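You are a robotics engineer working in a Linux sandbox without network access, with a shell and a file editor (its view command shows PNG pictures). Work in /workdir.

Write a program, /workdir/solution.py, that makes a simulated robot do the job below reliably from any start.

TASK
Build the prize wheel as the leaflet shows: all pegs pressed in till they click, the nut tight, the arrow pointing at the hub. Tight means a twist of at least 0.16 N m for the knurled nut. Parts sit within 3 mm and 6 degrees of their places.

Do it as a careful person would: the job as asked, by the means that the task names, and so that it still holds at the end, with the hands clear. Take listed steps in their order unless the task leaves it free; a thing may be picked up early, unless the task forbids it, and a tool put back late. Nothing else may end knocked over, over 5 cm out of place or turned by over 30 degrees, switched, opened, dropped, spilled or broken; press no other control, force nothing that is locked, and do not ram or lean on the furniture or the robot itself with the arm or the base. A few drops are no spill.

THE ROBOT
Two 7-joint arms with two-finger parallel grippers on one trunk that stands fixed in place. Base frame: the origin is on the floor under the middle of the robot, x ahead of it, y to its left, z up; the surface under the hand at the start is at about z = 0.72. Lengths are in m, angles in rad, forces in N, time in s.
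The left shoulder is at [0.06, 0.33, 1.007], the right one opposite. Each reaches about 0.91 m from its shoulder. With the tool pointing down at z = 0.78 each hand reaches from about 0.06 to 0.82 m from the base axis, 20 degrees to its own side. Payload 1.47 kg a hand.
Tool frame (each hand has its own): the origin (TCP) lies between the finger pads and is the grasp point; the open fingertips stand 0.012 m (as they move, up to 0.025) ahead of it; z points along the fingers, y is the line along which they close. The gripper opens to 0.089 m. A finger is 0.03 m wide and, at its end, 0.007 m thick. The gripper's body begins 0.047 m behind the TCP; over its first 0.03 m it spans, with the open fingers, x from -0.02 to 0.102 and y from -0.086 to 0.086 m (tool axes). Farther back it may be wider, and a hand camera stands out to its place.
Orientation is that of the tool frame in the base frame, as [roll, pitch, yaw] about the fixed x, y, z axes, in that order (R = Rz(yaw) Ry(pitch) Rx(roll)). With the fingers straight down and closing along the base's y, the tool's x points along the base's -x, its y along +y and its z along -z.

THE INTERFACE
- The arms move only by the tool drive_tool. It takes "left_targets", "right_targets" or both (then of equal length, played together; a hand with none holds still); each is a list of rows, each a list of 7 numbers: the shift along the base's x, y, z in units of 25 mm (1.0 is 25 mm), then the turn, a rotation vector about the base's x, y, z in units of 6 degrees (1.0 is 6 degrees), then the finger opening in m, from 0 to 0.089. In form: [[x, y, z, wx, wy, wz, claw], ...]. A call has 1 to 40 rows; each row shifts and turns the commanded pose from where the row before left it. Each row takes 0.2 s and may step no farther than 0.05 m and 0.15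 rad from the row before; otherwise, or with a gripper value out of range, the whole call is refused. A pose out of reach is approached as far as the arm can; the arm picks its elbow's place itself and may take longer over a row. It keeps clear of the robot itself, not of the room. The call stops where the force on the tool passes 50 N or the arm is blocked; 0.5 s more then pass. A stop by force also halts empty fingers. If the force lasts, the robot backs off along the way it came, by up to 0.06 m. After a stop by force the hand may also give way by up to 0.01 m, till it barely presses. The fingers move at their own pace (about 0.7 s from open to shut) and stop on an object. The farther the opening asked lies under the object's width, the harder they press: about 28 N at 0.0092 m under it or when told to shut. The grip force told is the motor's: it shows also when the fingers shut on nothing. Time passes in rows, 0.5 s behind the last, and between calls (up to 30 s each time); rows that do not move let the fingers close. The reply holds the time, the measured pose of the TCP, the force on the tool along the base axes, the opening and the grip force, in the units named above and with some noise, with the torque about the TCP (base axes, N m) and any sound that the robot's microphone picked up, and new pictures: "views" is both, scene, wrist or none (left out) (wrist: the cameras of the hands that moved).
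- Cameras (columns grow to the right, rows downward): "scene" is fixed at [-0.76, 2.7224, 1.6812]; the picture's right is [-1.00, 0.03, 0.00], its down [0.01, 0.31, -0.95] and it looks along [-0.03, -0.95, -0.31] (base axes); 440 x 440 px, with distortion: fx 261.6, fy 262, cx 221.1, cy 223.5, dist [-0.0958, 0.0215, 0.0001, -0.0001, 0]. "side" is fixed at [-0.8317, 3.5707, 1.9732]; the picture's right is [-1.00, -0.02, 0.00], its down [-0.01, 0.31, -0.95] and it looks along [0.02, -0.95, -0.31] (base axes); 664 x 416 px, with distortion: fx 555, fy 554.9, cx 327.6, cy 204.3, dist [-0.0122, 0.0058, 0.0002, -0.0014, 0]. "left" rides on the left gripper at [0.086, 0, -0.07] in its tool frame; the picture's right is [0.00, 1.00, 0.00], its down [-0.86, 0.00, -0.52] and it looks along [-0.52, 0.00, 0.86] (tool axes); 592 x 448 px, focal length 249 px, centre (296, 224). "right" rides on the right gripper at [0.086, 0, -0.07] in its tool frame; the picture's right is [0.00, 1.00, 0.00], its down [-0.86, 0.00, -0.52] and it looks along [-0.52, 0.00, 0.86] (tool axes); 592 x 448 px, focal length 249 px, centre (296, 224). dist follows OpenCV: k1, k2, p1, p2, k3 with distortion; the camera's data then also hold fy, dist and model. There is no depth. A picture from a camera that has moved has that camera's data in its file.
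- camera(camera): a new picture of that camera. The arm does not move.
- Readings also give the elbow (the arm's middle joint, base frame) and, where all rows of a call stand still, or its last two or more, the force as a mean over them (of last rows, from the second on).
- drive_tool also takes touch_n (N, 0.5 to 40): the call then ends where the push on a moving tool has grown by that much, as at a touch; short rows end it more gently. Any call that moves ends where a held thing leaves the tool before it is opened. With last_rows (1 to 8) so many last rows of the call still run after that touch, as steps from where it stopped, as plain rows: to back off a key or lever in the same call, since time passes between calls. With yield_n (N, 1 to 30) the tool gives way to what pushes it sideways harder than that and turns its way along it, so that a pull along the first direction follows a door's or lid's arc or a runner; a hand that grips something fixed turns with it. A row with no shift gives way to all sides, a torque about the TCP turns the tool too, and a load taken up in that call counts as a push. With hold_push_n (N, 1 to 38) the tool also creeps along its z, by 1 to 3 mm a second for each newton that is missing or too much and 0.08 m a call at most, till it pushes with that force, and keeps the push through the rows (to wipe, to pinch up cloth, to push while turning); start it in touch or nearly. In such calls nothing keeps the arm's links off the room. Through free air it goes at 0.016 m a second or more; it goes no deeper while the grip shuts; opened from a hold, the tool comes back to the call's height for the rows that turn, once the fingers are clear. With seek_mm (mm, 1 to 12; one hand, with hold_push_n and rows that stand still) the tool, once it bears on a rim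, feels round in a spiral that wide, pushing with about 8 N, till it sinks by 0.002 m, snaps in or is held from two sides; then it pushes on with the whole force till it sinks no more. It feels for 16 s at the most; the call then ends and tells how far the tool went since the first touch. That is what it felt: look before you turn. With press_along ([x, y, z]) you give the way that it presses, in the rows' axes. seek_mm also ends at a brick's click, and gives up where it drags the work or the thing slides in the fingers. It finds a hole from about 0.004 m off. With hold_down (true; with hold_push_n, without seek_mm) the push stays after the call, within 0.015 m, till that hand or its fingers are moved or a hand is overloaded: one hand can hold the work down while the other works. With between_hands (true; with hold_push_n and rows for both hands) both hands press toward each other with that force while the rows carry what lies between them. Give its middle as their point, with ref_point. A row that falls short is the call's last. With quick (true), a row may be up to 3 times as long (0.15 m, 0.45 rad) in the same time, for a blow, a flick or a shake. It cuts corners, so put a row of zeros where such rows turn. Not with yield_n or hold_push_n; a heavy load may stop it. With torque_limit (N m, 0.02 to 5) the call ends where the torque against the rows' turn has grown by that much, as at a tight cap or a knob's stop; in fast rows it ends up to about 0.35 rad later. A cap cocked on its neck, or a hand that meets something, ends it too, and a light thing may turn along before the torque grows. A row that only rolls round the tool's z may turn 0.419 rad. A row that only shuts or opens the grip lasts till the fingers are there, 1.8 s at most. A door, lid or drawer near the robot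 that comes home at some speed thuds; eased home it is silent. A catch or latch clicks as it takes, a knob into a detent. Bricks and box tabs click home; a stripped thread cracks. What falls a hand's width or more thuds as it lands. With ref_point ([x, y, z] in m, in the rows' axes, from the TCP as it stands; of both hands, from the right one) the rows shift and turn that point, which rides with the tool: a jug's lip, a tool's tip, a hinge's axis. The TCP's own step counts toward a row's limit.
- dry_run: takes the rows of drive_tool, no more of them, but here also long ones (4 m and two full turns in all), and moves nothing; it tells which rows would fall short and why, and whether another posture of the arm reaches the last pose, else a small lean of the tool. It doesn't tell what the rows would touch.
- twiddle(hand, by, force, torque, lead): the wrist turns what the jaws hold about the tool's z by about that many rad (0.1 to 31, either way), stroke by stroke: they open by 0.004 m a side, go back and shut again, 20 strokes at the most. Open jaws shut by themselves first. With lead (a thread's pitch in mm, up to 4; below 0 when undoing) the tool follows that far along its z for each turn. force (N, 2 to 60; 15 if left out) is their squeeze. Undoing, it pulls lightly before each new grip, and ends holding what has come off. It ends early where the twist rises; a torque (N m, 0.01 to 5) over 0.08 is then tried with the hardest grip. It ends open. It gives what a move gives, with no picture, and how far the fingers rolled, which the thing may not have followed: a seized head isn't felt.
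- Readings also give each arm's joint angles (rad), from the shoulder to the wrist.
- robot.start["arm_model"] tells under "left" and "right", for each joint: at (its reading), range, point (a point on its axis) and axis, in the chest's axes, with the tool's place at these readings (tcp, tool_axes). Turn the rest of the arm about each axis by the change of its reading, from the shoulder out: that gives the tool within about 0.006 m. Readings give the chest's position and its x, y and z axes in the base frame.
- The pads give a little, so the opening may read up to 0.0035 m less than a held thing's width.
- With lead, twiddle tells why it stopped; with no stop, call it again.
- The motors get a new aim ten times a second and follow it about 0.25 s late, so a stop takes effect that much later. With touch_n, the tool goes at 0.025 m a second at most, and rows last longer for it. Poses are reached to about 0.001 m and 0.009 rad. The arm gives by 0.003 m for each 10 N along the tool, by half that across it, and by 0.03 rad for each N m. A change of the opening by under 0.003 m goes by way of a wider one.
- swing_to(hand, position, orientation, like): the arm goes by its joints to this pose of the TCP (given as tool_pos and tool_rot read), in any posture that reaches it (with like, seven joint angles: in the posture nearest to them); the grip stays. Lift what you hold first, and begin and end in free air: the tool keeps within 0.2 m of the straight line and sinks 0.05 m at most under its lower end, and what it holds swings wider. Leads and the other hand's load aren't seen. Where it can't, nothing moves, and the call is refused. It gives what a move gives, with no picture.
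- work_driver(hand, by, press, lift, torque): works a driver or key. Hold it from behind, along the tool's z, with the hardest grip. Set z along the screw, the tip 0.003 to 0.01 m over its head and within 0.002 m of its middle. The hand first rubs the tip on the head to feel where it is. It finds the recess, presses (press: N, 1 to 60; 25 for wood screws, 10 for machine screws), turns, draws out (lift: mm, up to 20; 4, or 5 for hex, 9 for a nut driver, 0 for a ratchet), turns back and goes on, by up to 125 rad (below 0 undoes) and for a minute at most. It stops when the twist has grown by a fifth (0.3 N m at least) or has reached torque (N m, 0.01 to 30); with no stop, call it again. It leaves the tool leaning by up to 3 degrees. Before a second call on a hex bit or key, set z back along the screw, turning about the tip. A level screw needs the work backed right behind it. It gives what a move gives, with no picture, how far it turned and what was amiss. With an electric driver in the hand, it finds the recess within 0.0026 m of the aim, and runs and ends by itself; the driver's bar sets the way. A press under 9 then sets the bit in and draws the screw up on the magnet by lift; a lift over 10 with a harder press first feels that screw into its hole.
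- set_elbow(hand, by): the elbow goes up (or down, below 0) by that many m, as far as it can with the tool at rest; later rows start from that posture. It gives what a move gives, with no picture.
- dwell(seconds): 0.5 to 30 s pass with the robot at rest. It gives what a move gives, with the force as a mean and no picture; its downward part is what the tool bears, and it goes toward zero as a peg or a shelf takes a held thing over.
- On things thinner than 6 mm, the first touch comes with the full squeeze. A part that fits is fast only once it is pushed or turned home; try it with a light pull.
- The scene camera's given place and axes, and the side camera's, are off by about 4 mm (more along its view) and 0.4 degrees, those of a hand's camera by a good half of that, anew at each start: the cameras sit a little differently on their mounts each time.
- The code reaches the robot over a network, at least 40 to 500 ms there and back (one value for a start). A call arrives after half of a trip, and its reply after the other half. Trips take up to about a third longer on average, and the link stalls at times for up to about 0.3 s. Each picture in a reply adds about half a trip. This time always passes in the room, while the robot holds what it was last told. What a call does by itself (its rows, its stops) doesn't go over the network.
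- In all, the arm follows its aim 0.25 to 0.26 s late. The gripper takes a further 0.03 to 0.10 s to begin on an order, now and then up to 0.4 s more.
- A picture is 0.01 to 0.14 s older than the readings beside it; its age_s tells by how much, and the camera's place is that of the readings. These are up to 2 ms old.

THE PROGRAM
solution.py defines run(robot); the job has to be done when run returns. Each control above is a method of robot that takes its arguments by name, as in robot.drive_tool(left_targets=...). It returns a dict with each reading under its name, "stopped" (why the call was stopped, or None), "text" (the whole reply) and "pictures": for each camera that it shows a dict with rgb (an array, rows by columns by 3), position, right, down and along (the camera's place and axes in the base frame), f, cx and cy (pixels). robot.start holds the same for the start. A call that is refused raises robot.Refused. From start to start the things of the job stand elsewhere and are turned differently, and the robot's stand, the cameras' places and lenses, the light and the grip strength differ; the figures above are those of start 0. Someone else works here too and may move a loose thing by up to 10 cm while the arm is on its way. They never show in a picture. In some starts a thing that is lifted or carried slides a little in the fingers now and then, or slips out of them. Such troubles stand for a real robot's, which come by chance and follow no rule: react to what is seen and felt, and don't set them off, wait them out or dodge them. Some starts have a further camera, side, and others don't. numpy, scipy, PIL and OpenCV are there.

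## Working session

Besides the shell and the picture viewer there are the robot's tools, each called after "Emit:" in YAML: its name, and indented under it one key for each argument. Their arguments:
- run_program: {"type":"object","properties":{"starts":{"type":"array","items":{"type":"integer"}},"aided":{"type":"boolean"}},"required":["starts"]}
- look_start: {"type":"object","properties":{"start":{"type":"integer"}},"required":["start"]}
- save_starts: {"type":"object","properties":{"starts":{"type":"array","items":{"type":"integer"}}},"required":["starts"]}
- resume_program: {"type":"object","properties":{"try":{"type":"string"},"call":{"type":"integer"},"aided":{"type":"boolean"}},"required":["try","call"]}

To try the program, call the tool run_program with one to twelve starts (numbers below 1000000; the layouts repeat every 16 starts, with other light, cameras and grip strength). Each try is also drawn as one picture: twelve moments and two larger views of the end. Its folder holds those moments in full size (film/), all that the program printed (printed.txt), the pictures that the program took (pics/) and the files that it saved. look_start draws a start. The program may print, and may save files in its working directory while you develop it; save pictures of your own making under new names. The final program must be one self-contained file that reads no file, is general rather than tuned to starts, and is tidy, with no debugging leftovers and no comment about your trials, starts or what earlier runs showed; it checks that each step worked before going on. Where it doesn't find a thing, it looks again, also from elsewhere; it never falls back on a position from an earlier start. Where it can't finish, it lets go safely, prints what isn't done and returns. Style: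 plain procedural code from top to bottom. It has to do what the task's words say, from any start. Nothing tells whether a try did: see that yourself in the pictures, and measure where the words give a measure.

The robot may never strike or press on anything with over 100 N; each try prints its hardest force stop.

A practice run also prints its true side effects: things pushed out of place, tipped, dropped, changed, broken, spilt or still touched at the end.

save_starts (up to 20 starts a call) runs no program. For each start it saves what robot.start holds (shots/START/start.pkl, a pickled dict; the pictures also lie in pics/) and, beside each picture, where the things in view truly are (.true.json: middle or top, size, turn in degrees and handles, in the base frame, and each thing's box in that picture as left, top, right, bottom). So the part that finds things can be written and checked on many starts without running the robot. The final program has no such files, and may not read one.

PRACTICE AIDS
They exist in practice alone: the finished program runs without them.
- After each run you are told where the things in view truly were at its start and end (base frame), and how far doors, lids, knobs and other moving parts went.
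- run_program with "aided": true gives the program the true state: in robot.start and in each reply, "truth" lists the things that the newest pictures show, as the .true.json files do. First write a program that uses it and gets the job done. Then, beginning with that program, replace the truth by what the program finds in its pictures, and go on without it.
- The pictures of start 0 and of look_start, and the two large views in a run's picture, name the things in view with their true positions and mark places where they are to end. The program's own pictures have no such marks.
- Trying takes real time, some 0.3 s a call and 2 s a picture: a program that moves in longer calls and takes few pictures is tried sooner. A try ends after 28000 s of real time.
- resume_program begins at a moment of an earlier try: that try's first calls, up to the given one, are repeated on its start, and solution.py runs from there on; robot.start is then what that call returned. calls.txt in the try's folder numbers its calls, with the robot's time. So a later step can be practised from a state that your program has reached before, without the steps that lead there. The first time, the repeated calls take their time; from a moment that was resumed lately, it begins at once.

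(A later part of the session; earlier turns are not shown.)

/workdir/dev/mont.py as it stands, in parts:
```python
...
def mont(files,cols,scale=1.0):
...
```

```bash
cd /workdir && ls -la . dev runs && cat dev/geo.py
```

```text
.:
total 40
drwxr-xr-x  7 agent agent 4096 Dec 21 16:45 .
drwxr-xr-x 22 root  root  4096 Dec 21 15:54 ..
drwxr-xr-x  2 agent agent 4096 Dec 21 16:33 dev
drwxr-xr-x  2 agent agent 4096 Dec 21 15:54 pics
drwxr-xr-x 16 agent agent 4096 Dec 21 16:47 runs
drwxr-xr-x 18 agent agent 4096 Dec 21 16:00 shots
-rw-r--r--  1 agent agent 6049 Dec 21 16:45 solution.py
drwxr-xr-x  3 agent agent 4096 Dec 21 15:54 start0

dev:
total 9596
drwxr-xr-x 2 agent agent    4096 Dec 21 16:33 .
drwxr-xr-x 7 agent agent    4096 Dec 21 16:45 ..
-rw-r--r-- 1 agent agent     821 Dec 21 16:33 cal0.py
-rw-r--r-- 1 agent agent    2543 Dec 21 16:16 fix0.pkl
-rw-r--r-- 1 agent agent 1797411 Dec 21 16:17 fix1.pkl
-rw-r--r-- 1 agent agent 1746488 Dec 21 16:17 fix2.pkl
-rw-r--r-- 1 agent agent    6834 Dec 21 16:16 geo.py
-rw-r--r-- 1 agent agent     959 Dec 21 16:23 kin.py
-rw-r--r-- 1 agent agent    2240 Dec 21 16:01 lib0.py
-rw-r--r-- 1 agent agent    4735 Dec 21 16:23 lib1.py
-rw-r--r-- 1 agent agent     636 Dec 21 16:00 list.py
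-rw-r--r-- 1 agent agent 2332754 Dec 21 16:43 m1.png
-rw-r--r-- 1 agent agent 2645155 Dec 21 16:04 m2.png
-rw-r--r-- 1 agent agent 1230507 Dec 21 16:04 m3.png
-rw-r--r-- 1 agent agent    3135 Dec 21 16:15 meas.py
-rw-r--r-- 1 agent agent    4487 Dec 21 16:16 meas2.py
-rw-r--r-- 1 agent agent    1725 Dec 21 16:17 meas3.py
-rw-r--r-- 1 agent agent     615 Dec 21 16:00 mont.py

runs:
total 64
drwxr-xr-x 16 agent agent 4096 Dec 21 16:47 .
drwxr-xr-x  7 agent agent 4096 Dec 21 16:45 ..
drwxr-xr-x  4 agent agent 4096 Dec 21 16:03 002_start0
drwxr-xr-x  4 agent agent 4096 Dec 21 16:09 003_start0
drwxr-xr-x  4 agent agent 4096 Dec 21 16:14 004_start0
drwxr-xr-x  4 agent agent 4096 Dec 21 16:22 005_start0
drwxr-xr-x  4 agent agent 4096 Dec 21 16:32 006_start0
drwxr-xr-x  4 agent agent 4096 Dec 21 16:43 007_start0
drwxr-xr-x  4 agent agent 4096 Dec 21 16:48 008_start11
drwxr-xr-x  4 agent agent 4096 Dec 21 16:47 008_start12
drwxr-xr-x  4 agent agent 4096 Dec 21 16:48 008_start18
drwxr-xr-x  4 agent agent 4096 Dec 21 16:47 008_start38
drwxr-xr-x  4 agent agent 4096 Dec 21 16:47 008_start4
drwxr-xr-x  4 agent agent 4096 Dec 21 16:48 008_start42
drwxr-xr-x  4 agent agent 4096 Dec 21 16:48 008_start5
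drwxr-xr-x  4 agent agent 4096 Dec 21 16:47 008_start7
import numpy as np, cv2, pickle
from scipy.spatial import ConvexHull
from scipy.spatial.transform import Rotation
def turn(v): return Rotation.from_rotvec(v).as_matrix()
def about_z(a): return turn([0,0,a])
def unit(v): return np.asarray(v,float)/max(np.linalg.norm(v),1e-12)
def frame(p=(0,0,0),R=np.eye(3)):
    T=np.eye(4);T[:3,:3]=R;T[:3,3]=p;return T
def carry(T,P): return P@T[:3,:3].T+T[:3,3]
def solid(points):
    V=np.array(points,float)/1000
    H=ConvexHull(V); eq=H.equations; edges=[]
    for i,tri in enumerate(H.simplices):
        for k,j in enumerate(H.neighbors[i]):
            if j>i and eq[i,:3]@eq[j,:3]<0.99999:
                a,b=np.delete(tri,k); edges.append((V[a],V[b],eq[i,:3],eq[j,:3]))
    c=(V.min(0)+V.max(0))/2
    return dict(V=V,planes=np.unique(eq.round(7),axis=0),edges=edges,c=c,r=np.linalg.norm(V-c,axis=1).max())
def ring(r,z,x=0,y=0,n=24):
    a=np.arange(n)*2*np.pi/n
    return np.c_[x+r*np.cos(a),y+r*np.sin(a),np.full(n,z)]
def rect(x0,x1,y0,y1,z): return np.array([[x0,y0,z],[x1,y0,z],[x1,y1,z],[x0,y1,z]],float)
def lathe(profile,x=0,y=0,n=24): return solid(np.vstack([ring(r,z,x,y,n) for r,z in profile]))
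def box(x0,x1,y0,y1,z0,z1): return solid(np.vstack([rect(x0,x1,y0,y1,z0),rect(x0,x1,y0,y1,z1)]))
def mark(loop,nz=1,closed=True):
    L=np.array(loop,float)/1000;n=np.array([0,0,float(nz)])
    return [(a,b,n,n) for a,b in list(zip(L,np.roll(L,-1,0)))[:None if closed else -1]]
def model(solids,marks=(),pitch=1.5):
    rows=[]
    for g,es in enumerate([s['edges'] for s in solids]+list(marks)):
        for a,b,n1,n2 in es:
            k=max(1,int(round(np.linalg.norm(b-a)*1000/pitch)))
            crease=n1@n2<0.75 or n1@n2>0.99999
            rows+=[[*(a+(b-a)*(i+.5)/k),*((b-a)/k),*n1,*n2,crease,g] for i in range(k)]
    A=np.array(rows)
    return dict(solids=solids,P=A[:,:3],T=A[:,3:6],N1=A[:,6:9],N2=A[:,9:12],crease=A[:,12]>0,group=A[:,13].astype(int))
def hidden(P,eye,solids,margin=0.0002):
    out=np.zeros(len(P),bool); D=eye-P
    for s in solids:
        N,d=s['planes'][:,:3],s['planes'][:,3]+margin
        near=np.linalg.norm(np.cross(s['c']-P,D),axis=1)<s['r']*np.linalg.norm(D,axis=1)
        if not near.any(): continue
        f=P[near]@N.T+d; g=D[near]@N.T
        t=-f/np.where(np.abs(g)<1e-12,1e-12,g)
        enter=np.where(g<0,t,0).max(1).clip(0); leave=np.where(g>=0,t,1).min(1)
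        out[near]|=enter<leave
    return out
def cam(view,fix):
    return view['pose']@fix[view['hand']]
def project(view,C,P):
    Q=(P-C[:3,3])@C[:3,:3]
    return Q[:,:2]/Q[:,2:].clip(1e-3)*view['f']+view['c'],Q
def outline(thing,view,C,others=()):
    m,T=thing['model'],thing['pose']
    eye=carry(np.linalg.inv(T),C[:3,3]); D=eye-m['P']
    f1,f2=(D*m['N1']).sum(1)>0,(D*m['N2']).sum(1)>0
    i=np.flatnonzero((f1!=f2)|(f1&f2&m['crease']))
    i=i[~hidden(m['P'][i]+0.0003*(m['N1'][i]+m['N2'][i])*0,C[:3,3]*0+eye,m['solids'])]
    P=carry(T,m['P'][i]); uv,Q=project(view,C,P)
    ok=(Q[:,2]>0.02)&(uv>8).all(1)&(uv<np.array(view['img'].shape[1::-1])-9).all(1)
    ok[ok]&=view['free'][uv[ok,1].astype(int),uv[ok,0].astype(int)]
    for o in others:
        if o is not thing and ok.any():
            Ti=np.linalg.inv(o['pose']); ok[ok]&=~hidden(carry(Ti,P[ok]),carry(Ti,C[:3,3]),o['model']['solids'])
    i,P,uv,Q=i[ok],P[ok],uv[ok],Q[ok]
    t=project(view,C,P+m['T'][i]@T[:3,:3].T)[0]-uv; L=np.linalg.norm(t,axis=1)+1e-9
    n=np.c_[t[:,1],-t[:,0]]/L[:,None]
    out=project(view,C,P+0.0005*(m['N1'][i]+m['N2'][i])@T[:3,:3].T)[0]-uv
    n*=np.where((out*n).sum(1)<0,-1,1)[:,None]
    return dict(i=i,P=P,uv=uv,Q=Q,n=n,L=L,rim=(f1!=f2)[i])
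def edges(view,o,reach):
    s=np.arange(-reach-1.5,reach+1.6,0.5)
    X=(o['uv'][:,None]+s[None,:,None]*o['n'][:,None]).astype(np.float32)
    prof=cv2.remap(view['img'],X[...,0],X[...,1],cv2.INTER_LINEAR,borderMode=cv2.BORDER_REPLICATE)
    g=np.linalg.norm(prof[:,4:]-prof[:,:-4],axis=2); s=s[2:-2]
    peak=(g[:,1:-1]>=g[:,:-2])&(g[:,1:-1]>=g[:,2:])
    sc=np.sqrt(g[:,1:-1])*peak*np.exp(-0.5*(s[1:-1]/(0.7*reach))**2)
    k=sc.argmax(1)+1;r=np.arange(len(k))
    a,b,c=g[r,k-1],g[r,k],g[r,k+1]
    return s[k]+0.25*(a-c)/np.minimum(a-2*b+c,-1e-6),b*peak[r,k-1]
def nudge(T,x):
    return frame(T[:3,3]+x[:3],turn(x[3:])@T[:3,:3])
def fit(things,views,fix,reaches,cams=(),others=(),verbose=False):
    n=6*(len(things)+len(cams)); total=np.zeros(n)
    prior=np.concatenate([1/np.array(t['slack'],float)**2 for t in things]+[1/np.array([.004]*3+[.01]*3)**2]*len(cams))
    for reach in reaches:
        J,E,W,info=[],[],[],[]
        for vi,v in enumerate(views):
            C=cam(v,fix)
            for k,t in enumerate(things):
                o=outline(t,v,C,others)
                if not len(o['i']): continue
                e,g=edges(v,o,reach)
                Q=o['Q'];dq=np.c_[o['n'],-(o['n']*Q[:,:2]).sum(1)/Q[:,2]]*v['f']/Q[:,2:]
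                dw=dq@C[:3,:3].T; A=np.zeros((len(e),n))
                A[:,6*k:6*k+6]=np.c_[dw,np.cross(o['P']-t['pose'][:3,3],dw)]
                if v['hand'] in cams:
                    j=6*(len(things)+cams.index(v['hand'])); A[:,j:j+6]=-np.c_[dq,np.cross(Q,dq)]
                J.append(A);E.append(e);W.append(np.minimum(o['L'],3)/3*g**2/(g**2+12**2)); info.append((vi,k,o,e,g))
        J,E,W=np.vstack(J),np.concatenate(E),np.concatenate(W); x=np.zeros(n)
        for it in range(4):
            w=W/(1+((E-J@x)/(0.2*reach))**2)
            x=np.linalg.solve((J.T*w)@J+np.diag(prior),(J.T*w)@E-prior*total)
        total+=x
        for k,t in enumerate(things): t['pose']=nudge(t['pose'],x[6*k:6*k+6])
        for k,h in enumerate(cams):
            y=x[6*(len(things)+k):][:6]; fix[h]=fix[h]@frame(y[:3],turn(y[3:]))
        if verbose: print(reach,'rms',np.sqrt((w*(E-J@x)**2).sum()/w.sum()).round(3),w.sum().round())
    return info
def as_view(P,hand):
    R=np.c_[P['right'],P['down'],P['along']]; u,_,vt=np.linalg.svd(R)
    img=cv2.GaussianBlur(P['rgb'].astype(np.float32),(0,0),0.6)
    dark=(cv2.GaussianBlur(P['rgb'],(0,0),1).max(2)<45).astype(np.uint8); dark[:255]=0; dark[425:]=1
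    free=cv2.dilate(cv2.morphologyEx(dark,cv2.MORPH_OPEN,np.ones((9,9),np.uint8)),np.ones((15,15),np.uint8))==0
    return dict(img=img,rgb=P['rgb'],pose=frame(P['position'],u@vt),f=P['f'],c=np.array([P['cx'],P['cy']],float)-0.5,hand=hand,free=free,name=P.get('name'))
def draw(view,things,fix,z=3,crop=None):
    im=cv2.resize(view['rgb'][:,:,::-1],None,fx=z,fy=z,interpolation=cv2.INTER_CUBIC)
    C=cam(view,fix)
    for t in things:
        o=outline(t,view,C,things)
        for u in o['uv']: cv2.circle(im,tuple(((u+.5)*z*8-4).round().astype(int)),5,(0,255,0),-1,cv2.LINE_8,3)
    if crop is not None:
        c=project(view,C,np.array([crop[0]],float))[0][0]*z; r=int(crop[1]*z)
        im=cv2.getRectSubPix(im,(2*r,2*r),(float(c[0]),float(c[1])))
    return im
```

```bash
cd /workdir && cat solution.py && cat dev/lib1.py && cat dev/kin.py && cat dev/cal0.py && cat dev/mont.py && cat dev/list.py
```

```text
import numpy as np, cv2, pickle, time
from scipy.spatial.transform import Rotation as Rot
S={}
SH={'left':np.array([0.06,0.33,1.007]),'right':np.array([0.06,-0.33,1.007])}
R0=np.diag([1.,-1,-1])
def rv(v): return Rot.from_rotvec(v).as_matrix()
def Rz(a): return rv([0,0,np.radians(a)])
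def att(phi,pitch=0): return Rz(phi)@R0@rv([0,np.radians(pitch),0])
def init(robot):
    S['r']=robot; S['last']=robot.start; S['pics']=[]
    S['gap']={h:min(0.089,robot.start[h+'_finger_gap']) if robot.start[h+'_finger_force']<5 else max(0,robot.start[h+'_finger_gap']-0.012) for h in('left','right')}
def pose(h):
    r=S['last']
    return np.array(r[h+'_tool_pos']),Rot.from_euler('xyz',r[h+'_tool_rot']).as_matrix()
def split(h,p,R,near=None):
    z=R[:,2]; ax=np.cross([0,0,-1.],z); s=np.linalg.norm(ax)
    sw=ax/s*np.arctan2(s,-z[2]) if s>1e-9 else np.zeros(3)
    x=rv(-sw)@R[:,0]; phi=np.arctan2(x[1],x[0])
    az=np.arctan2(p[1]-SH[h][1],p[0]-SH[h][0])
    c=az+(near or 0)
    return sw,(phi-c+np.pi)%(2*np.pi)-np.pi+c
def raw(h,rows,**k):
    k.setdefault('views','none')
    r=S['r'].drive_tool(**{h+'_targets':[[float(x) for x in q] for q in rows]},**k); S['last']=r; return r
def go(h,p=None,R=None,gap=None,step=0.045,extra=1,**k):
    if gap is not None:S['gap'][h]=gap
    p0,Ra=pose(h); p=p0 if p is None else np.array(p,float); R=Ra if R is None else R
    j7=S['last'][h+'_joint angles'][6]
    s0,f0=split(h,p0,Ra,j7*(1 if h=='left' else -1)); s1,f1=split(h,p,R)
    if np.linalg.norm(Rot.from_matrix(R@Ra.T).as_rotvec())<0.3: s1,f1=split(h,p,R,f0-np.arctan2(p[1]-SH[h][1],p[0]-SH[h][0]))
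    n=int(max(1,np.ceil(np.linalg.norm(p-p0)/step),np.ceil((np.linalg.norm(s1-s0)+abs(f1-f0))/0.145)))
    Rs=[rv(s0+(s1-s0)*t)@rv([0,0,f0+(f1-f0)*t])@R0 for t in np.linspace(0,1,n+1)]
    rows=[[*((p-p0)/n/0.025),*(Rot.from_matrix(b@a.T).as_rotvec()/np.radians(6)),S['gap'][h]] for a,b in zip(Rs,Rs[1:])]
    rows+=[[0,0,0,0,0,0,S['gap'][h]]]*extra
    for i in range(0,len(rows),40): r=raw(h,rows[i:i+40],**k)
    return r
def fine(h,p,R,tol=0.0005):
    for i in range(4):
        if np.linalg.norm(pose(h)[0]-p)<tol: break
        go(h,p,R)
def grip(h,g):
    S['gap'][h]=g; return raw(h,[[0,0,0,0,0,0,g]])
def show(h,tag=''):
    r=S['last']
    print(tag,'t',r['time_s'],r[h+'_tool_pos'],r[h+'_tool_rot'],'F',r[h+'_wrist_force'],'T',r[h+'_wrist_torque'],'gap',r[h+'_finger_gap'],r[h+'_finger_force'],'j7',r[h+'_joint angles'][6],r['stopped'] or '',{k:v for k,v in r.items() if k not in('text','pictures','truth','stopped','time_s') and not k.startswith(('left_','right_','chest','left joints','right joints'))} or '')
def snap(h,name):
    r=S['r'].camera(camera=h)
    P=dict(r['pictures'][h]); P['name']=name; P['hand']=h; P['tool']=pose(h); P['gap']=S['last'][h+'_finger_gap']; P['truth']=r.get('truth')
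    S['pics'].append(P)
    cv2.imwrite(name+'.png',P['rgb'][:,:,::-1])
    pickle.dump(S['pics'],open('pics.pkl','wb'))
    return P
def aim(target,phi,dist,pitch=0):
    """tool pose whose camera looks at target from dist"""
    R=att(phi,pitch); c=np.array(target)-R@np.array([-0.5161,0,0.8565])*dist
    return c-R@np.array([0.086,0,-0.07]),R
def tip(g): return 0.012-0.042039+np.sqrt(0.055**2-(g/2-0.009)**2)
def extra_text():
    return [l for l in S['last']['text'].split('\n') if not l.startswith(('left_','right_','chest','time_s','left joints','right joints'))]
def truth(names):
    print('   truth',[(t['name'],t['centre'],t['yaw'],t['tilt']) for t in S['pics'][-1]['truth'] if any(n in t['name'] for n in names)])
def pick(h,xy,ztip,w,phi,open_=None,pitch=0,safe=0.87,squeeze=0.012):
    R=att(phi,pitch); q=np.array([*xy,ztip]); p=q-R[:,2]*tip(w)
    go(h,[p[0],p[1],safe],R,gap=open_ or w+0.016); go(h,p+[0,0,0.02],R); go(h,p,R,step=0.01); fine(h,p,R); show(h,'at')
    grip(h,max(0,w-squeeze)); raw(h,[[0,0,0,0,0,0,S['gap'][h]]]*2); show(h,'gripped')
    P,R=pose(h); return P,R
def down(h,d,f,step=0.003):
    n=int(np.ceil(d/step)); return raw(h,[[0,0,-d/n/0.025,0,0,0,S['gap'][h]]]*n,touch_n=f)
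def swing(h,p,R):
    az=np.arctan2(p[1]-SH[h][1],p[0]-SH[h][0]); _,phi=split(h,p,R); s=1 if h=='right' else -1
    t0=S['last']['time_s']
    S['last']=S['r'].swing_to(hand=h,position=[float(x) for x in p],orientation=[float(x) for x in Rot.from_matrix(R).as_euler('xyz')],like=[s*az,0.3,0,1.7,0,1.14,-s*(phi-az)])
    print('swing',round(S['last']['time_s']-t0,1),S['last'][h+'_joint angles'],np.round(pose(h)[0]-p,4),extra_text())
def show(h,tag=''):
    r=S['last']
    print(tag,'t',r['time_s'],r[h+'_tool_pos'],'F',r[h+'_wrist_force'],'T',r[h+'_wrist_torque'],'gap',r[h+'_finger_gap'],r[h+'_finger_force'],[l[:150] for l in extra_text()] or '')
def joints(h): print('   q',S['last'][h+'_joint angles'])
def qgo(h,p,R):
    p0,Ra=pose(h); j7=S['last'][h+'_joint angles'][6]
    s0,f0=split(h,p0,Ra,j7*(1 if h=='left' else -1)); s1,f1=split(h,p,R)
    n=int(max(1,np.ceil(np.linalg.norm(p-p0)/0.08),np.ceil((np.linalg.norm(s1-s0)+abs(f1-f0))/0.35)))
    Rs=[rv(s0+(s1-s0)*t)@rv([0,0,f0+(f1-f0)*t])@R0 for t in np.linspace(0,1,n+1)]
    rows=[[*((p-p0)/n/0.025),*(Rot.from_matrix(b@a.T).as_rotvec()/np.radians(6)),0.089] for a,b in zip(Rs,Rs[1:])]+[[0,0,0,0,0,0,0.089]]*2
    raw(h,rows,quick=True); print(h,S['last']['time_s'],(pose(h)[0]-p).round(4),S['last'][h+'_joint angles'],extra_text())
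def run(robot):
    init(robot)
    X,Y,_=[t for t in robot.start['truth'] if t['name']=='brown job board'][0]['centre']
    swing('left',np.array([0.50,0.50,0.98]),att(-110))
    for h,s in(('right',-1),('left',1)):
        c=np.array([X-0.03,Y+s*0.20,0.732])
        for i,(phi,pitch,r,z) in enumerate([(150,-5,0.17,0.27),(60,20,0.08,0.30),(-30,20,0.08,0.30),(-120,-5,0.17,0.27)]):
            R=att(-s*phi,pitch); cam=c+Rz(-s*phi)@[r,0,z]; p=cam-R@[0.086,0,-0.07]
            if h=='right' and i==0: swing(h,p,R)
            qgo(h,p,R); snap(h,f'{h}{i}')
        if h=='right': qgo(h,np.array([0.50,-0.52,0.98]),att(-60))
    L=[t for P in S['pics'] for t in P['truth'] if 'leaflet' in t['name']]; print('LEAF',X,Y,L[:1])
import numpy as np, cv2, pickle, time
from scipy.spatial.transform import Rotation as Rot
S={}
SH={'left':np.array([0.06,0.33,1.007]),'right':np.array([0.06,-0.33,1.007])}
R0=np.diag([1.,-1,-1])
def rv(v): return Rot.from_rotvec(v).as_matrix()
def Rz(a): return rv([0,0,np.radians(a)])
def att(phi,pitch=0): return Rz(phi)@R0@rv([0,np.radians(pitch),0])
def init(robot):
    S['r']=robot; S['last']=robot.start; S['pics']=[]
    S['gap']={h:min(0.089,robot.start[h+'_finger_gap']) if robot.start[h+'_finger_force']<5 else max(0,robot.start[h+'_finger_gap']-0.012) for h in('left','right')}
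def pose(h):
    r=S['last']
    return np.array(r[h+'_tool_pos']),Rot.from_euler('xyz',r[h+'_tool_rot']).as_matrix()
def split(h,p,R,near=None):
    z=R[:,2]; ax=np.cross([0,0,-1.],z); s=np.linalg.norm(ax)
    sw=ax/s*np.arctan2(s,-z[2]) if s>1e-9 else np.zeros(3)
    x=rv(-sw)@R[:,0]; phi=np.arctan2(x[1],x[0])
    az=np.arctan2(p[1]-SH[h][1],p[0]-SH[h][0])
    c=az+(near or 0)
    return sw,(phi-c+np.pi)%(2*np.pi)-np.pi+c
def raw(h,rows,**k):
    k.setdefault('views','none')
    r=S['r'].drive_tool(**{h+'_targets':[[float(x) for x in q] for q in rows]},**k); S['last']=r; return r
def go(h,p=None,R=None,gap=None,step=0.045,extra=1,**k):
    if gap is not None:S['gap'][h]=gap
    p0,Ra=pose(h); p=p0 if p is None else np.array(p,float); R=Ra if R is None else R
    j7=S['last'][h+'_joint angles'][6]
    s0,f0=split(h,p0,Ra,j7*(1 if h=='left' else -1)); s1,f1=split(h,p,R)
    if np.linalg.norm(Rot.from_matrix(R@Ra.T).as_rotvec())<0.3: s1,f1=split(h,p,R,f0-np.arctan2(p[1]-SH[h][1],p[0]-SH[h][0]))
    n=int(max(1,np.ceil(np.linalg.norm(p-p0)/step),np.ceil((np.linalg.norm(s1-s0)+abs(f1-f0))/0.145)))
    Rs=[rv(s0+(s1-s0)*t)@rv([0,0,f0+(f1-f0)*t])@R0 for t in np.linspace(0,1,n+1)]
    rows=[[*((p-p0)/n/0.025),*(Rot.from_matrix(b@a.T).as_rotvec()/np.radians(6)),S['gap'][h]] for a,b in zip(Rs,Rs[1:])]
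    rows+=[[0,0,0,0,0,0,S['gap'][h]]]*extra
    for i in range(0,len(rows),40): r=raw(h,rows[i:i+40],**k)
    return r
def fine(h,p,R,tol=0.0005):
    for i in range(4):
        if np.linalg.norm(pose(h)[0]-p)<tol: break
        go(h,p,R)
def grip(h,g):
    S['gap'][h]=g; return raw(h,[[0,0,0,0,0,0,g]])
def show(h,tag=''):
    r=S['last']
    print(tag,'t',r['time_s'],r[h+'_tool_pos'],r[h+'_tool_rot'],'F',r[h+'_wrist_force'],'T',r[h+'_wrist_torque'],'gap',r[h+'_finger_gap'],r[h+'_finger_force'],'j7',r[h+'_joint angles'][6],r['stopped'] or '',{k:v for k,v in r.items() if k not in('text','pictures','truth','stopped','time_s') and not k.startswith(('left_','right_','chest','left joints','right joints'))} or '')
def snap(h,name):
    r=S['r'].camera(camera=h)
    P=dict(r['pictures'][h]); P['name']=name; P['hand']=h; P['tool']=pose(h); P['gap']=S['last'][h+'_finger_gap']; P['truth']=r.get('truth')
    S['pics'].append(P)
    cv2.imwrite(name+'.png',P['rgb'][:,:,::-1])
    pickle.dump(S['pics'],open('pics.pkl','wb'))
    return P
def aim(target,phi,dist,pitch=0):
    """tool pose whose camera looks at target from dist"""
    R=att(phi,pitch); c=np.array(target)-R@np.array([-0.5161,0,0.8565])*dist
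    return c-R@np.array([0.086,0,-0.07]),R
def tip(g): return 0.012-0.042039+np.sqrt(0.055**2-(g/2-0.009)**2)
def extra_text():
    return [l for l in S['last']['text'].split('\n') if not l.startswith(('left_','right_','chest','time_s','left joints','right joints'))]
def truth(names):
    print('   truth',[(t['name'],t['centre'],t['yaw'],t['tilt']) for t in S['pics'][-1]['truth'] if any(n in t['name'] for n in names)])
def pick(h,xy,ztip,w,phi,open_=None,pitch=0,safe=0.87,squeeze=0.012):
    R=att(phi,pitch); q=np.array([*xy,ztip]); p=q-R[:,2]*tip(w)
    go(h,[p[0],p[1],safe],R,gap=open_ or w+0.016); go(h,p+[0,0,0.02],R); go(h,p,R,step=0.01); fine(h,p,R); show(h,'at')
    grip(h,max(0,w-squeeze)); raw(h,[[0,0,0,0,0,0,S['gap'][h]]]*2); show(h,'gripped')
    P,R=pose(h); return P,R
def down(h,d,f,step=0.003):
    n=int(np.ceil(d/step)); return raw(h,[[0,0,-d/n/0.025,0,0,0,S['gap'][h]]]*n,touch_n=f)
def swing(h,p,R):
    az=np.arctan2(p[1]-SH[h][1],p[0]-SH[h][0]); _,phi=split(h,p,R); s=1 if h=='right' else -1
    t0=S['last']['time_s']
    S['last']=S['r'].swing_to(hand=h,position=[float(x) for x in p],orientation=[float(x) for x in Rot.from_matrix(R).as_euler('xyz')],like=[s*az,0.3,0,1.7,0,1.14,-s*(phi-az)])
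    print('swing',round(S['last']['time_s']-t0,1),S['last'][h+'_joint angles'],np.round(pose(h)[0]-p,4),extra_text())
def show(h,tag=''):
    r=S['last']
    print(tag,'t',r['time_s'],r[h+'_tool_pos'],'F',r[h+'_wrist_force'],'T',r[h+'_wrist_torque'],'gap',r[h+'_finger_gap'],r[h+'_finger_force'],[l[:150] for l in extra_text()] or '')
def joints(h): print('   q',S['last'][h+'_joint angles'])
import pickle,numpy as np
from scipy.spatial.transform import Rotation as Rot
np.set_printoptions(precision=3,suppress=True,linewidth=150)
def fk(m,q):
    T=np.eye(4);axes=[];pts=[]
    for p,a,d in zip(m['point'],m['axis'],np.array(q)-m['at']):
        p=np.array(p);a=np.array(a)/np.linalg.norm(a)
        axes.append(T[:3,:3]@a);pts.append(T[:3,:3]@p+T[:3,3])
        R=Rot.from_rotvec(a*d).as_matrix();M=np.eye(4);M[:3,:3]=R;M[:3,3]=p-R@p;T=T@M
    return T[:3,:3]@m['tcp']+T[:3,3],T[:3,:3]@np.array(m['tool_axes']).T,np.array(axes),np.array(pts)
if __name__=='__main__':
    s=pickle.load(open('shots/0/start.pkl','rb'))
    for h in('left','right'):
        for q in([0]*7,[0.3,0.3,0,1.3,0,1.0,0.5]):
            p,R,A,P=fk(s['arm_model'][h],q);print(h,p,R[:,0],R[:,2]);
            if not any(q):print(np.c_[A,P])
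    for i in range(16):
        s=pickle.load(open(f'shots/{i}/start.pkl','rb'));print(i,s['left_joint angles'],s['right_joint angles'])
from numpy import array
FIX={'left': array([[ 9.99996e-01, -1.14700e-03,  2.76300e-03, -5.30000e-05],
       [ 1.14300e-03,  9.99998e-01,  1.65100e-03,  4.27000e-04],
       [-2.76500e-03, -1.64800e-03,  9.99995e-01,  2.15200e-03],
       [ 0.00000e+00,  0.00000e+00,  0.00000e+00,  1.00000e+00]]), 'right': array([[ 1.0000e+00,  1.4100e-04,  2.2800e-04,  1.3500e-04],
       [-1.4200e-04,  9.9999e-01,  4.4160e-03, -1.7410e-03],
       [-2.2800e-04, -4.4160e-03,  9.9999e-01,  1.1060e-03],
       [ 0.0000e+00,  0.0000e+00,  0.0000e+00,  1.0000e+00]])}
ARROW=array([[-8.61475e-01, -4.58902e-01,  2.17415e-01,  6.92879e-01],
       [ 4.45198e-01, -8.88486e-01, -1.11314e-01, -3.17624e-01],
       [ 2.44252e-01,  8.99000e-04,  9.69711e-01,  7.22241e-01],
       [ 0.00000e+00,  0.00000e+00,  0.00000e+00,  1.00000e+00]])
import sys,cv2,numpy as np
def mont(files,cols,scale=1.0):
    ims=[cv2.imread(f) if isinstance(f,str) else f for f in files]
    ims=[cv2.resize(i,None,fx=scale,fy=scale,interpolation=cv2.INTER_AREA if scale<1 else cv2.INTER_CUBIC) for i in ims]
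    h=max(i.shape[0] for i in ims);w=max(i.shape[1] for i in ims)
    rows=(len(ims)+cols-1)//cols
    M=np.zeros((rows*h,cols*w,3),np.uint8)
    for k,i in enumerate(ims):
        M[k//cols*h:k//cols*h+i.shape[0],k%cols*w:k%cols*w+i.shape[1]]=i
    return M
if __name__=='__main__':
    cv2.imwrite(sys.argv[1],mont(sys.argv[4:],int(sys.argv[2]),float(sys.argv[3])))
import json,pickle,glob
for s in range(16):
    st=pickle.load(open(f'shots/{s}/start.pkl','rb'))
    print('==',s,st['left_tool_pos'],st['right_tool_pos'],list(st['pictures']),st['chest position'])
    seen={}
    for f in glob.glob(f'shots/{s}/pics/*.true.json'):
        for t in json.load(open(f))['things']:
            seen[(t['name'],tuple(t['centre']))]=t
    for k in sorted(seen):
        t=seen[k]
        print('  ',t['name'][:16],t['centre'],t['size'] if t['name']!='wheel peg' else '',t['yaw'],t['tilt'],t['foot_top_z'],{a:b for a,b in t.items() if a not in('name','centre','size','yaw','tilt','foot_top_z','box')} or '')
```

```bash
cd /workdir && ls runs/008_start4 && python3 - <<'E'
import sys; sys.path.insert(0,'dev')
from mont import mont
import cv2
for s in (4,7):
    cv2.imwrite(f'dev/m{s}.png',mont([f'runs/008_start{s}/{h}{i}.png' for h in('right','left') for i in range(4)],4,0.8))
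E
cat dev/meas2.py | head -60
```

```text
calls.txt
film
film.png
left0.png
left1.png
left2.png
left3.png
pics
pics.pkl
printed.txt
right0.png
right1.png
right2.png
right3.png
solution.py
from meas import *
from scipy.spatial import cKDTree
import inspect
def holders(r=10.,h=10.,ri=4.2): return model([lathe([(r,0),(r,h)],x,y) for x,y in H],[mark(ring(ri,h,x,y)) for x,y in H])
def pholder(r=15.,h=12.,ri=10.): return model([box(-r,r,-r,r,0,h)],[mark(rect(-ri,ri,-ri,ri,h))])
def plate(x0=-145.,x1=100.,y=100.,top=20.): return model([box(x0,x1,-y,y,0,top)],pitch=3)
def axle(ax=-45.,r=4.9,r2=4.,st=65.,tp=79.): return model([lathe([(r,20),(r,st)],ax),lathe([(r2,st),(r2,tp-1),(r2-1,tp)],ax)])
def socket(sx=76.,so=15.5,si=9.5,sh=35.,b=20.): return model([box(sx-so,sx+so,-so,so,b,sh)],[mark(rect(sx-si,sx+si,-si,si,sh))])
def wheel(R=90.,t=10.,rh=18.,rp=78.,hp=4.2,hi=5.3,top=32.):
    A=np.radians(np.arange(8)*45)
    return model([lathe([(R,0),(R,t)],n=72),lathe([(rh,t),(rh,top)],n=32)],[mark(ring(hi,top))]+[mark(ring(hp,t,rp*np.cos(a),rp*np.sin(a))) for a in A],pitch=2)
def peg(p=10.,r=6.3,rp=3.8,top=37.,d=6.): return model([lathe([(rp-.8,0),(rp,1),(rp,p)]),lathe([(r,p)]+[(r*np.cos(a),top-d+d*np.sin(a)) for a in np.radians([0,30,55,80])])])
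def nut(r=14.6,h=14.,ri=4.): return model([lathe([(r,0),(r,h)],n=32)],[mark(ring(ri,h))])
def bush(r=14.,h=12.,ri=5.3): return model([lathe([(r,0),(r,h)],n=32)],[mark(ring(ri,h))])
def post(r=9.,h=62.,t=4.5,top=74.): return model([box(-r,r,-r,r,12,h),box(-t,t,-t,t,h,top)])
def arrow(b=11.,h=14.,hi=4.9,s=4.,z0=0.,z1=5.,x1=40.,w=13.,x2=64.): return model([box(-b,b,-b,b,0,h),box(b,x1,-s,s,z0,z1),solid([(x,y,z) for x,y in[(x1,-w),(x1,w),(x2,0)] for z in(z0,z1)])],[mark(rect(-hi,hi,-hi,hi,h))])
views=[v for n,v in V.items() if not n.startswith('leaf')]
fix,_=pickle.load(open('dev/fix0.pkl','rb'))
B=(0.61,0.09,0.732);XY=[.002,.002]+FIX[:4]
fs=[holders,plate,axle,socket,wheel,post,pholder,nut,bush,arrow,peg,peg,peg,peg]
T=[th(holders(),B,slack=FIX),th(plate(),B,slack=FIX),th(axle(),B,slack=FIX),th(socket(),B,slack=FIX),th(wheel(),(0.514,0.363,0.732),-132,[.002,.002,1e-6,1e-6,1e-6,.05]),th(post(),(0.49,-0.19,0.732),slack=FIX),th(pholder(),(0.49,-0.19,0.732),slack=FIX),th(nut(),(0.623,-0.181,0.732),slack=XY),th(bush(),(0.717,0.23,0.732),slack=XY),th(arrow(),(0.695,-0.319,0.722),153,[.01]*3+[.2]*3)]
T[-1]['pose'][:3,:3]=about_z(np.radians(153))@turn([0,-0.2,0])
T+=[th(peg(),p,slack=XY) for p in[(0.416,-0.011,0.72),(0.665,-0.069,0.732),(0.412,-0.144,0.72),(0.565,-0.152,0.732)]]
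D=[{k:p.default for k,p in inspect.signature(f).parameters.items()} for f in fs]
fit([T[9]],views,fix,[12,12,8,8,6,4])
def dims(k,reach):
    t=T[k];data=[]
    for v in views:
        C=cam(v,fix)
        if np.linalg.norm(C[:3,3]-carry(t['pose'],t['model']['P'].mean(0)))>0.33: continue
        o=outline(t,v,C,T)
        if len(o['i'])<5: continue
        e,g=edges(v,o,reach); data.append((v,C,o,e,np.minimum(o['L'],3)/3*g**2/(g**2+144)))
    J=[]
    for name in D[k]:
        m=fs[k](**{**D[k],name:D[k][name]+0.01}); m0=t['model']
        _,j=cKDTree(np.c_[m['P'],m['N1']*.003+m['N2']*.003]).query(np.c_[m0['P'],m0['N1']*.003+m0['N2']*.003])
        dP=(m['P'][j]-m0['P']); Tn=m0['T']/np.linalg.norm(m0['T'],axis=1)[:,None]; dP-=Tn*(dP*Tn).sum(1)[:,None]; dP[np.linalg.norm(dP,axis=1)>4e-5]=0
        J.append(np.concatenate([((project(v,C,o['P']+dP[o['i']]@t['pose'][:3,:3].T)[0]-o['uv'])*o['n']).sum(1)/0.01 for v,C,o,e,w in data]))
    J=np.array(J).T;E=np.concatenate([d[3] for d in data]);W=np.concatenate([d[4] for d in data]);x=np.zeros(J.shape[1])
    for it in range(5):
        w=W/(1+((E-J@x)/(0.2*reach))**2); x=np.linalg.solve((J.T*w)@J+np.eye(len(x)),(J.T*w)@E)
    for n,dx in zip(D[k],x): D[k][n]+=dx
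    t['model']=fs[k](**D[k]); return np.sqrt((w*(E-J@x)**2).sum()/w.sum())
for reach in(5,4,3,2,2,2):
    r=[dims(k,reach) for k in range(len(T))]
    fit([t for k,t in enumerate(T) if k!=1],views,fix,[reach],cams=['left','right'],others=T,verbose=True)
for k in range(len(T)): print(fs[k].__name__,round(r[k],2),{n:round(float(x),2) for n,x in D[k].items()},T[k]['pose'][:3,3]*1000)
for h in fix: print(h,fix[h][:3,3]*1000,np.degrees(Rotation.from_matrix(fix[h][:3,:3]).as_rotvec()))
print(T[9]['pose'],np.degrees(Rotation.from_matrix(T[4]['pose'][:3,:3]).as_rotvec()))
pickle.dump((fix,T),open('dev/fix1.pkl','wb'))
L=[('rc1',(0.49,-0.19,0.77)),('rc4',(0.672,-0.307,0.736)),('rc3',(0.672,-0.307,0.736)),('lc0',(0.565,0.09,0.78)),('lc2',(0.695,0.09,0.76)),('r5',(0.47,-0.01,0.74)),('l0',(0.514,0.28,0.74)),('r4',(0.672,-0.307,0.736))]
cv2.imwrite('dev/m1.png',mont([draw(V[n],T,fix,3,(p,76)) for n,p in L],4))
```

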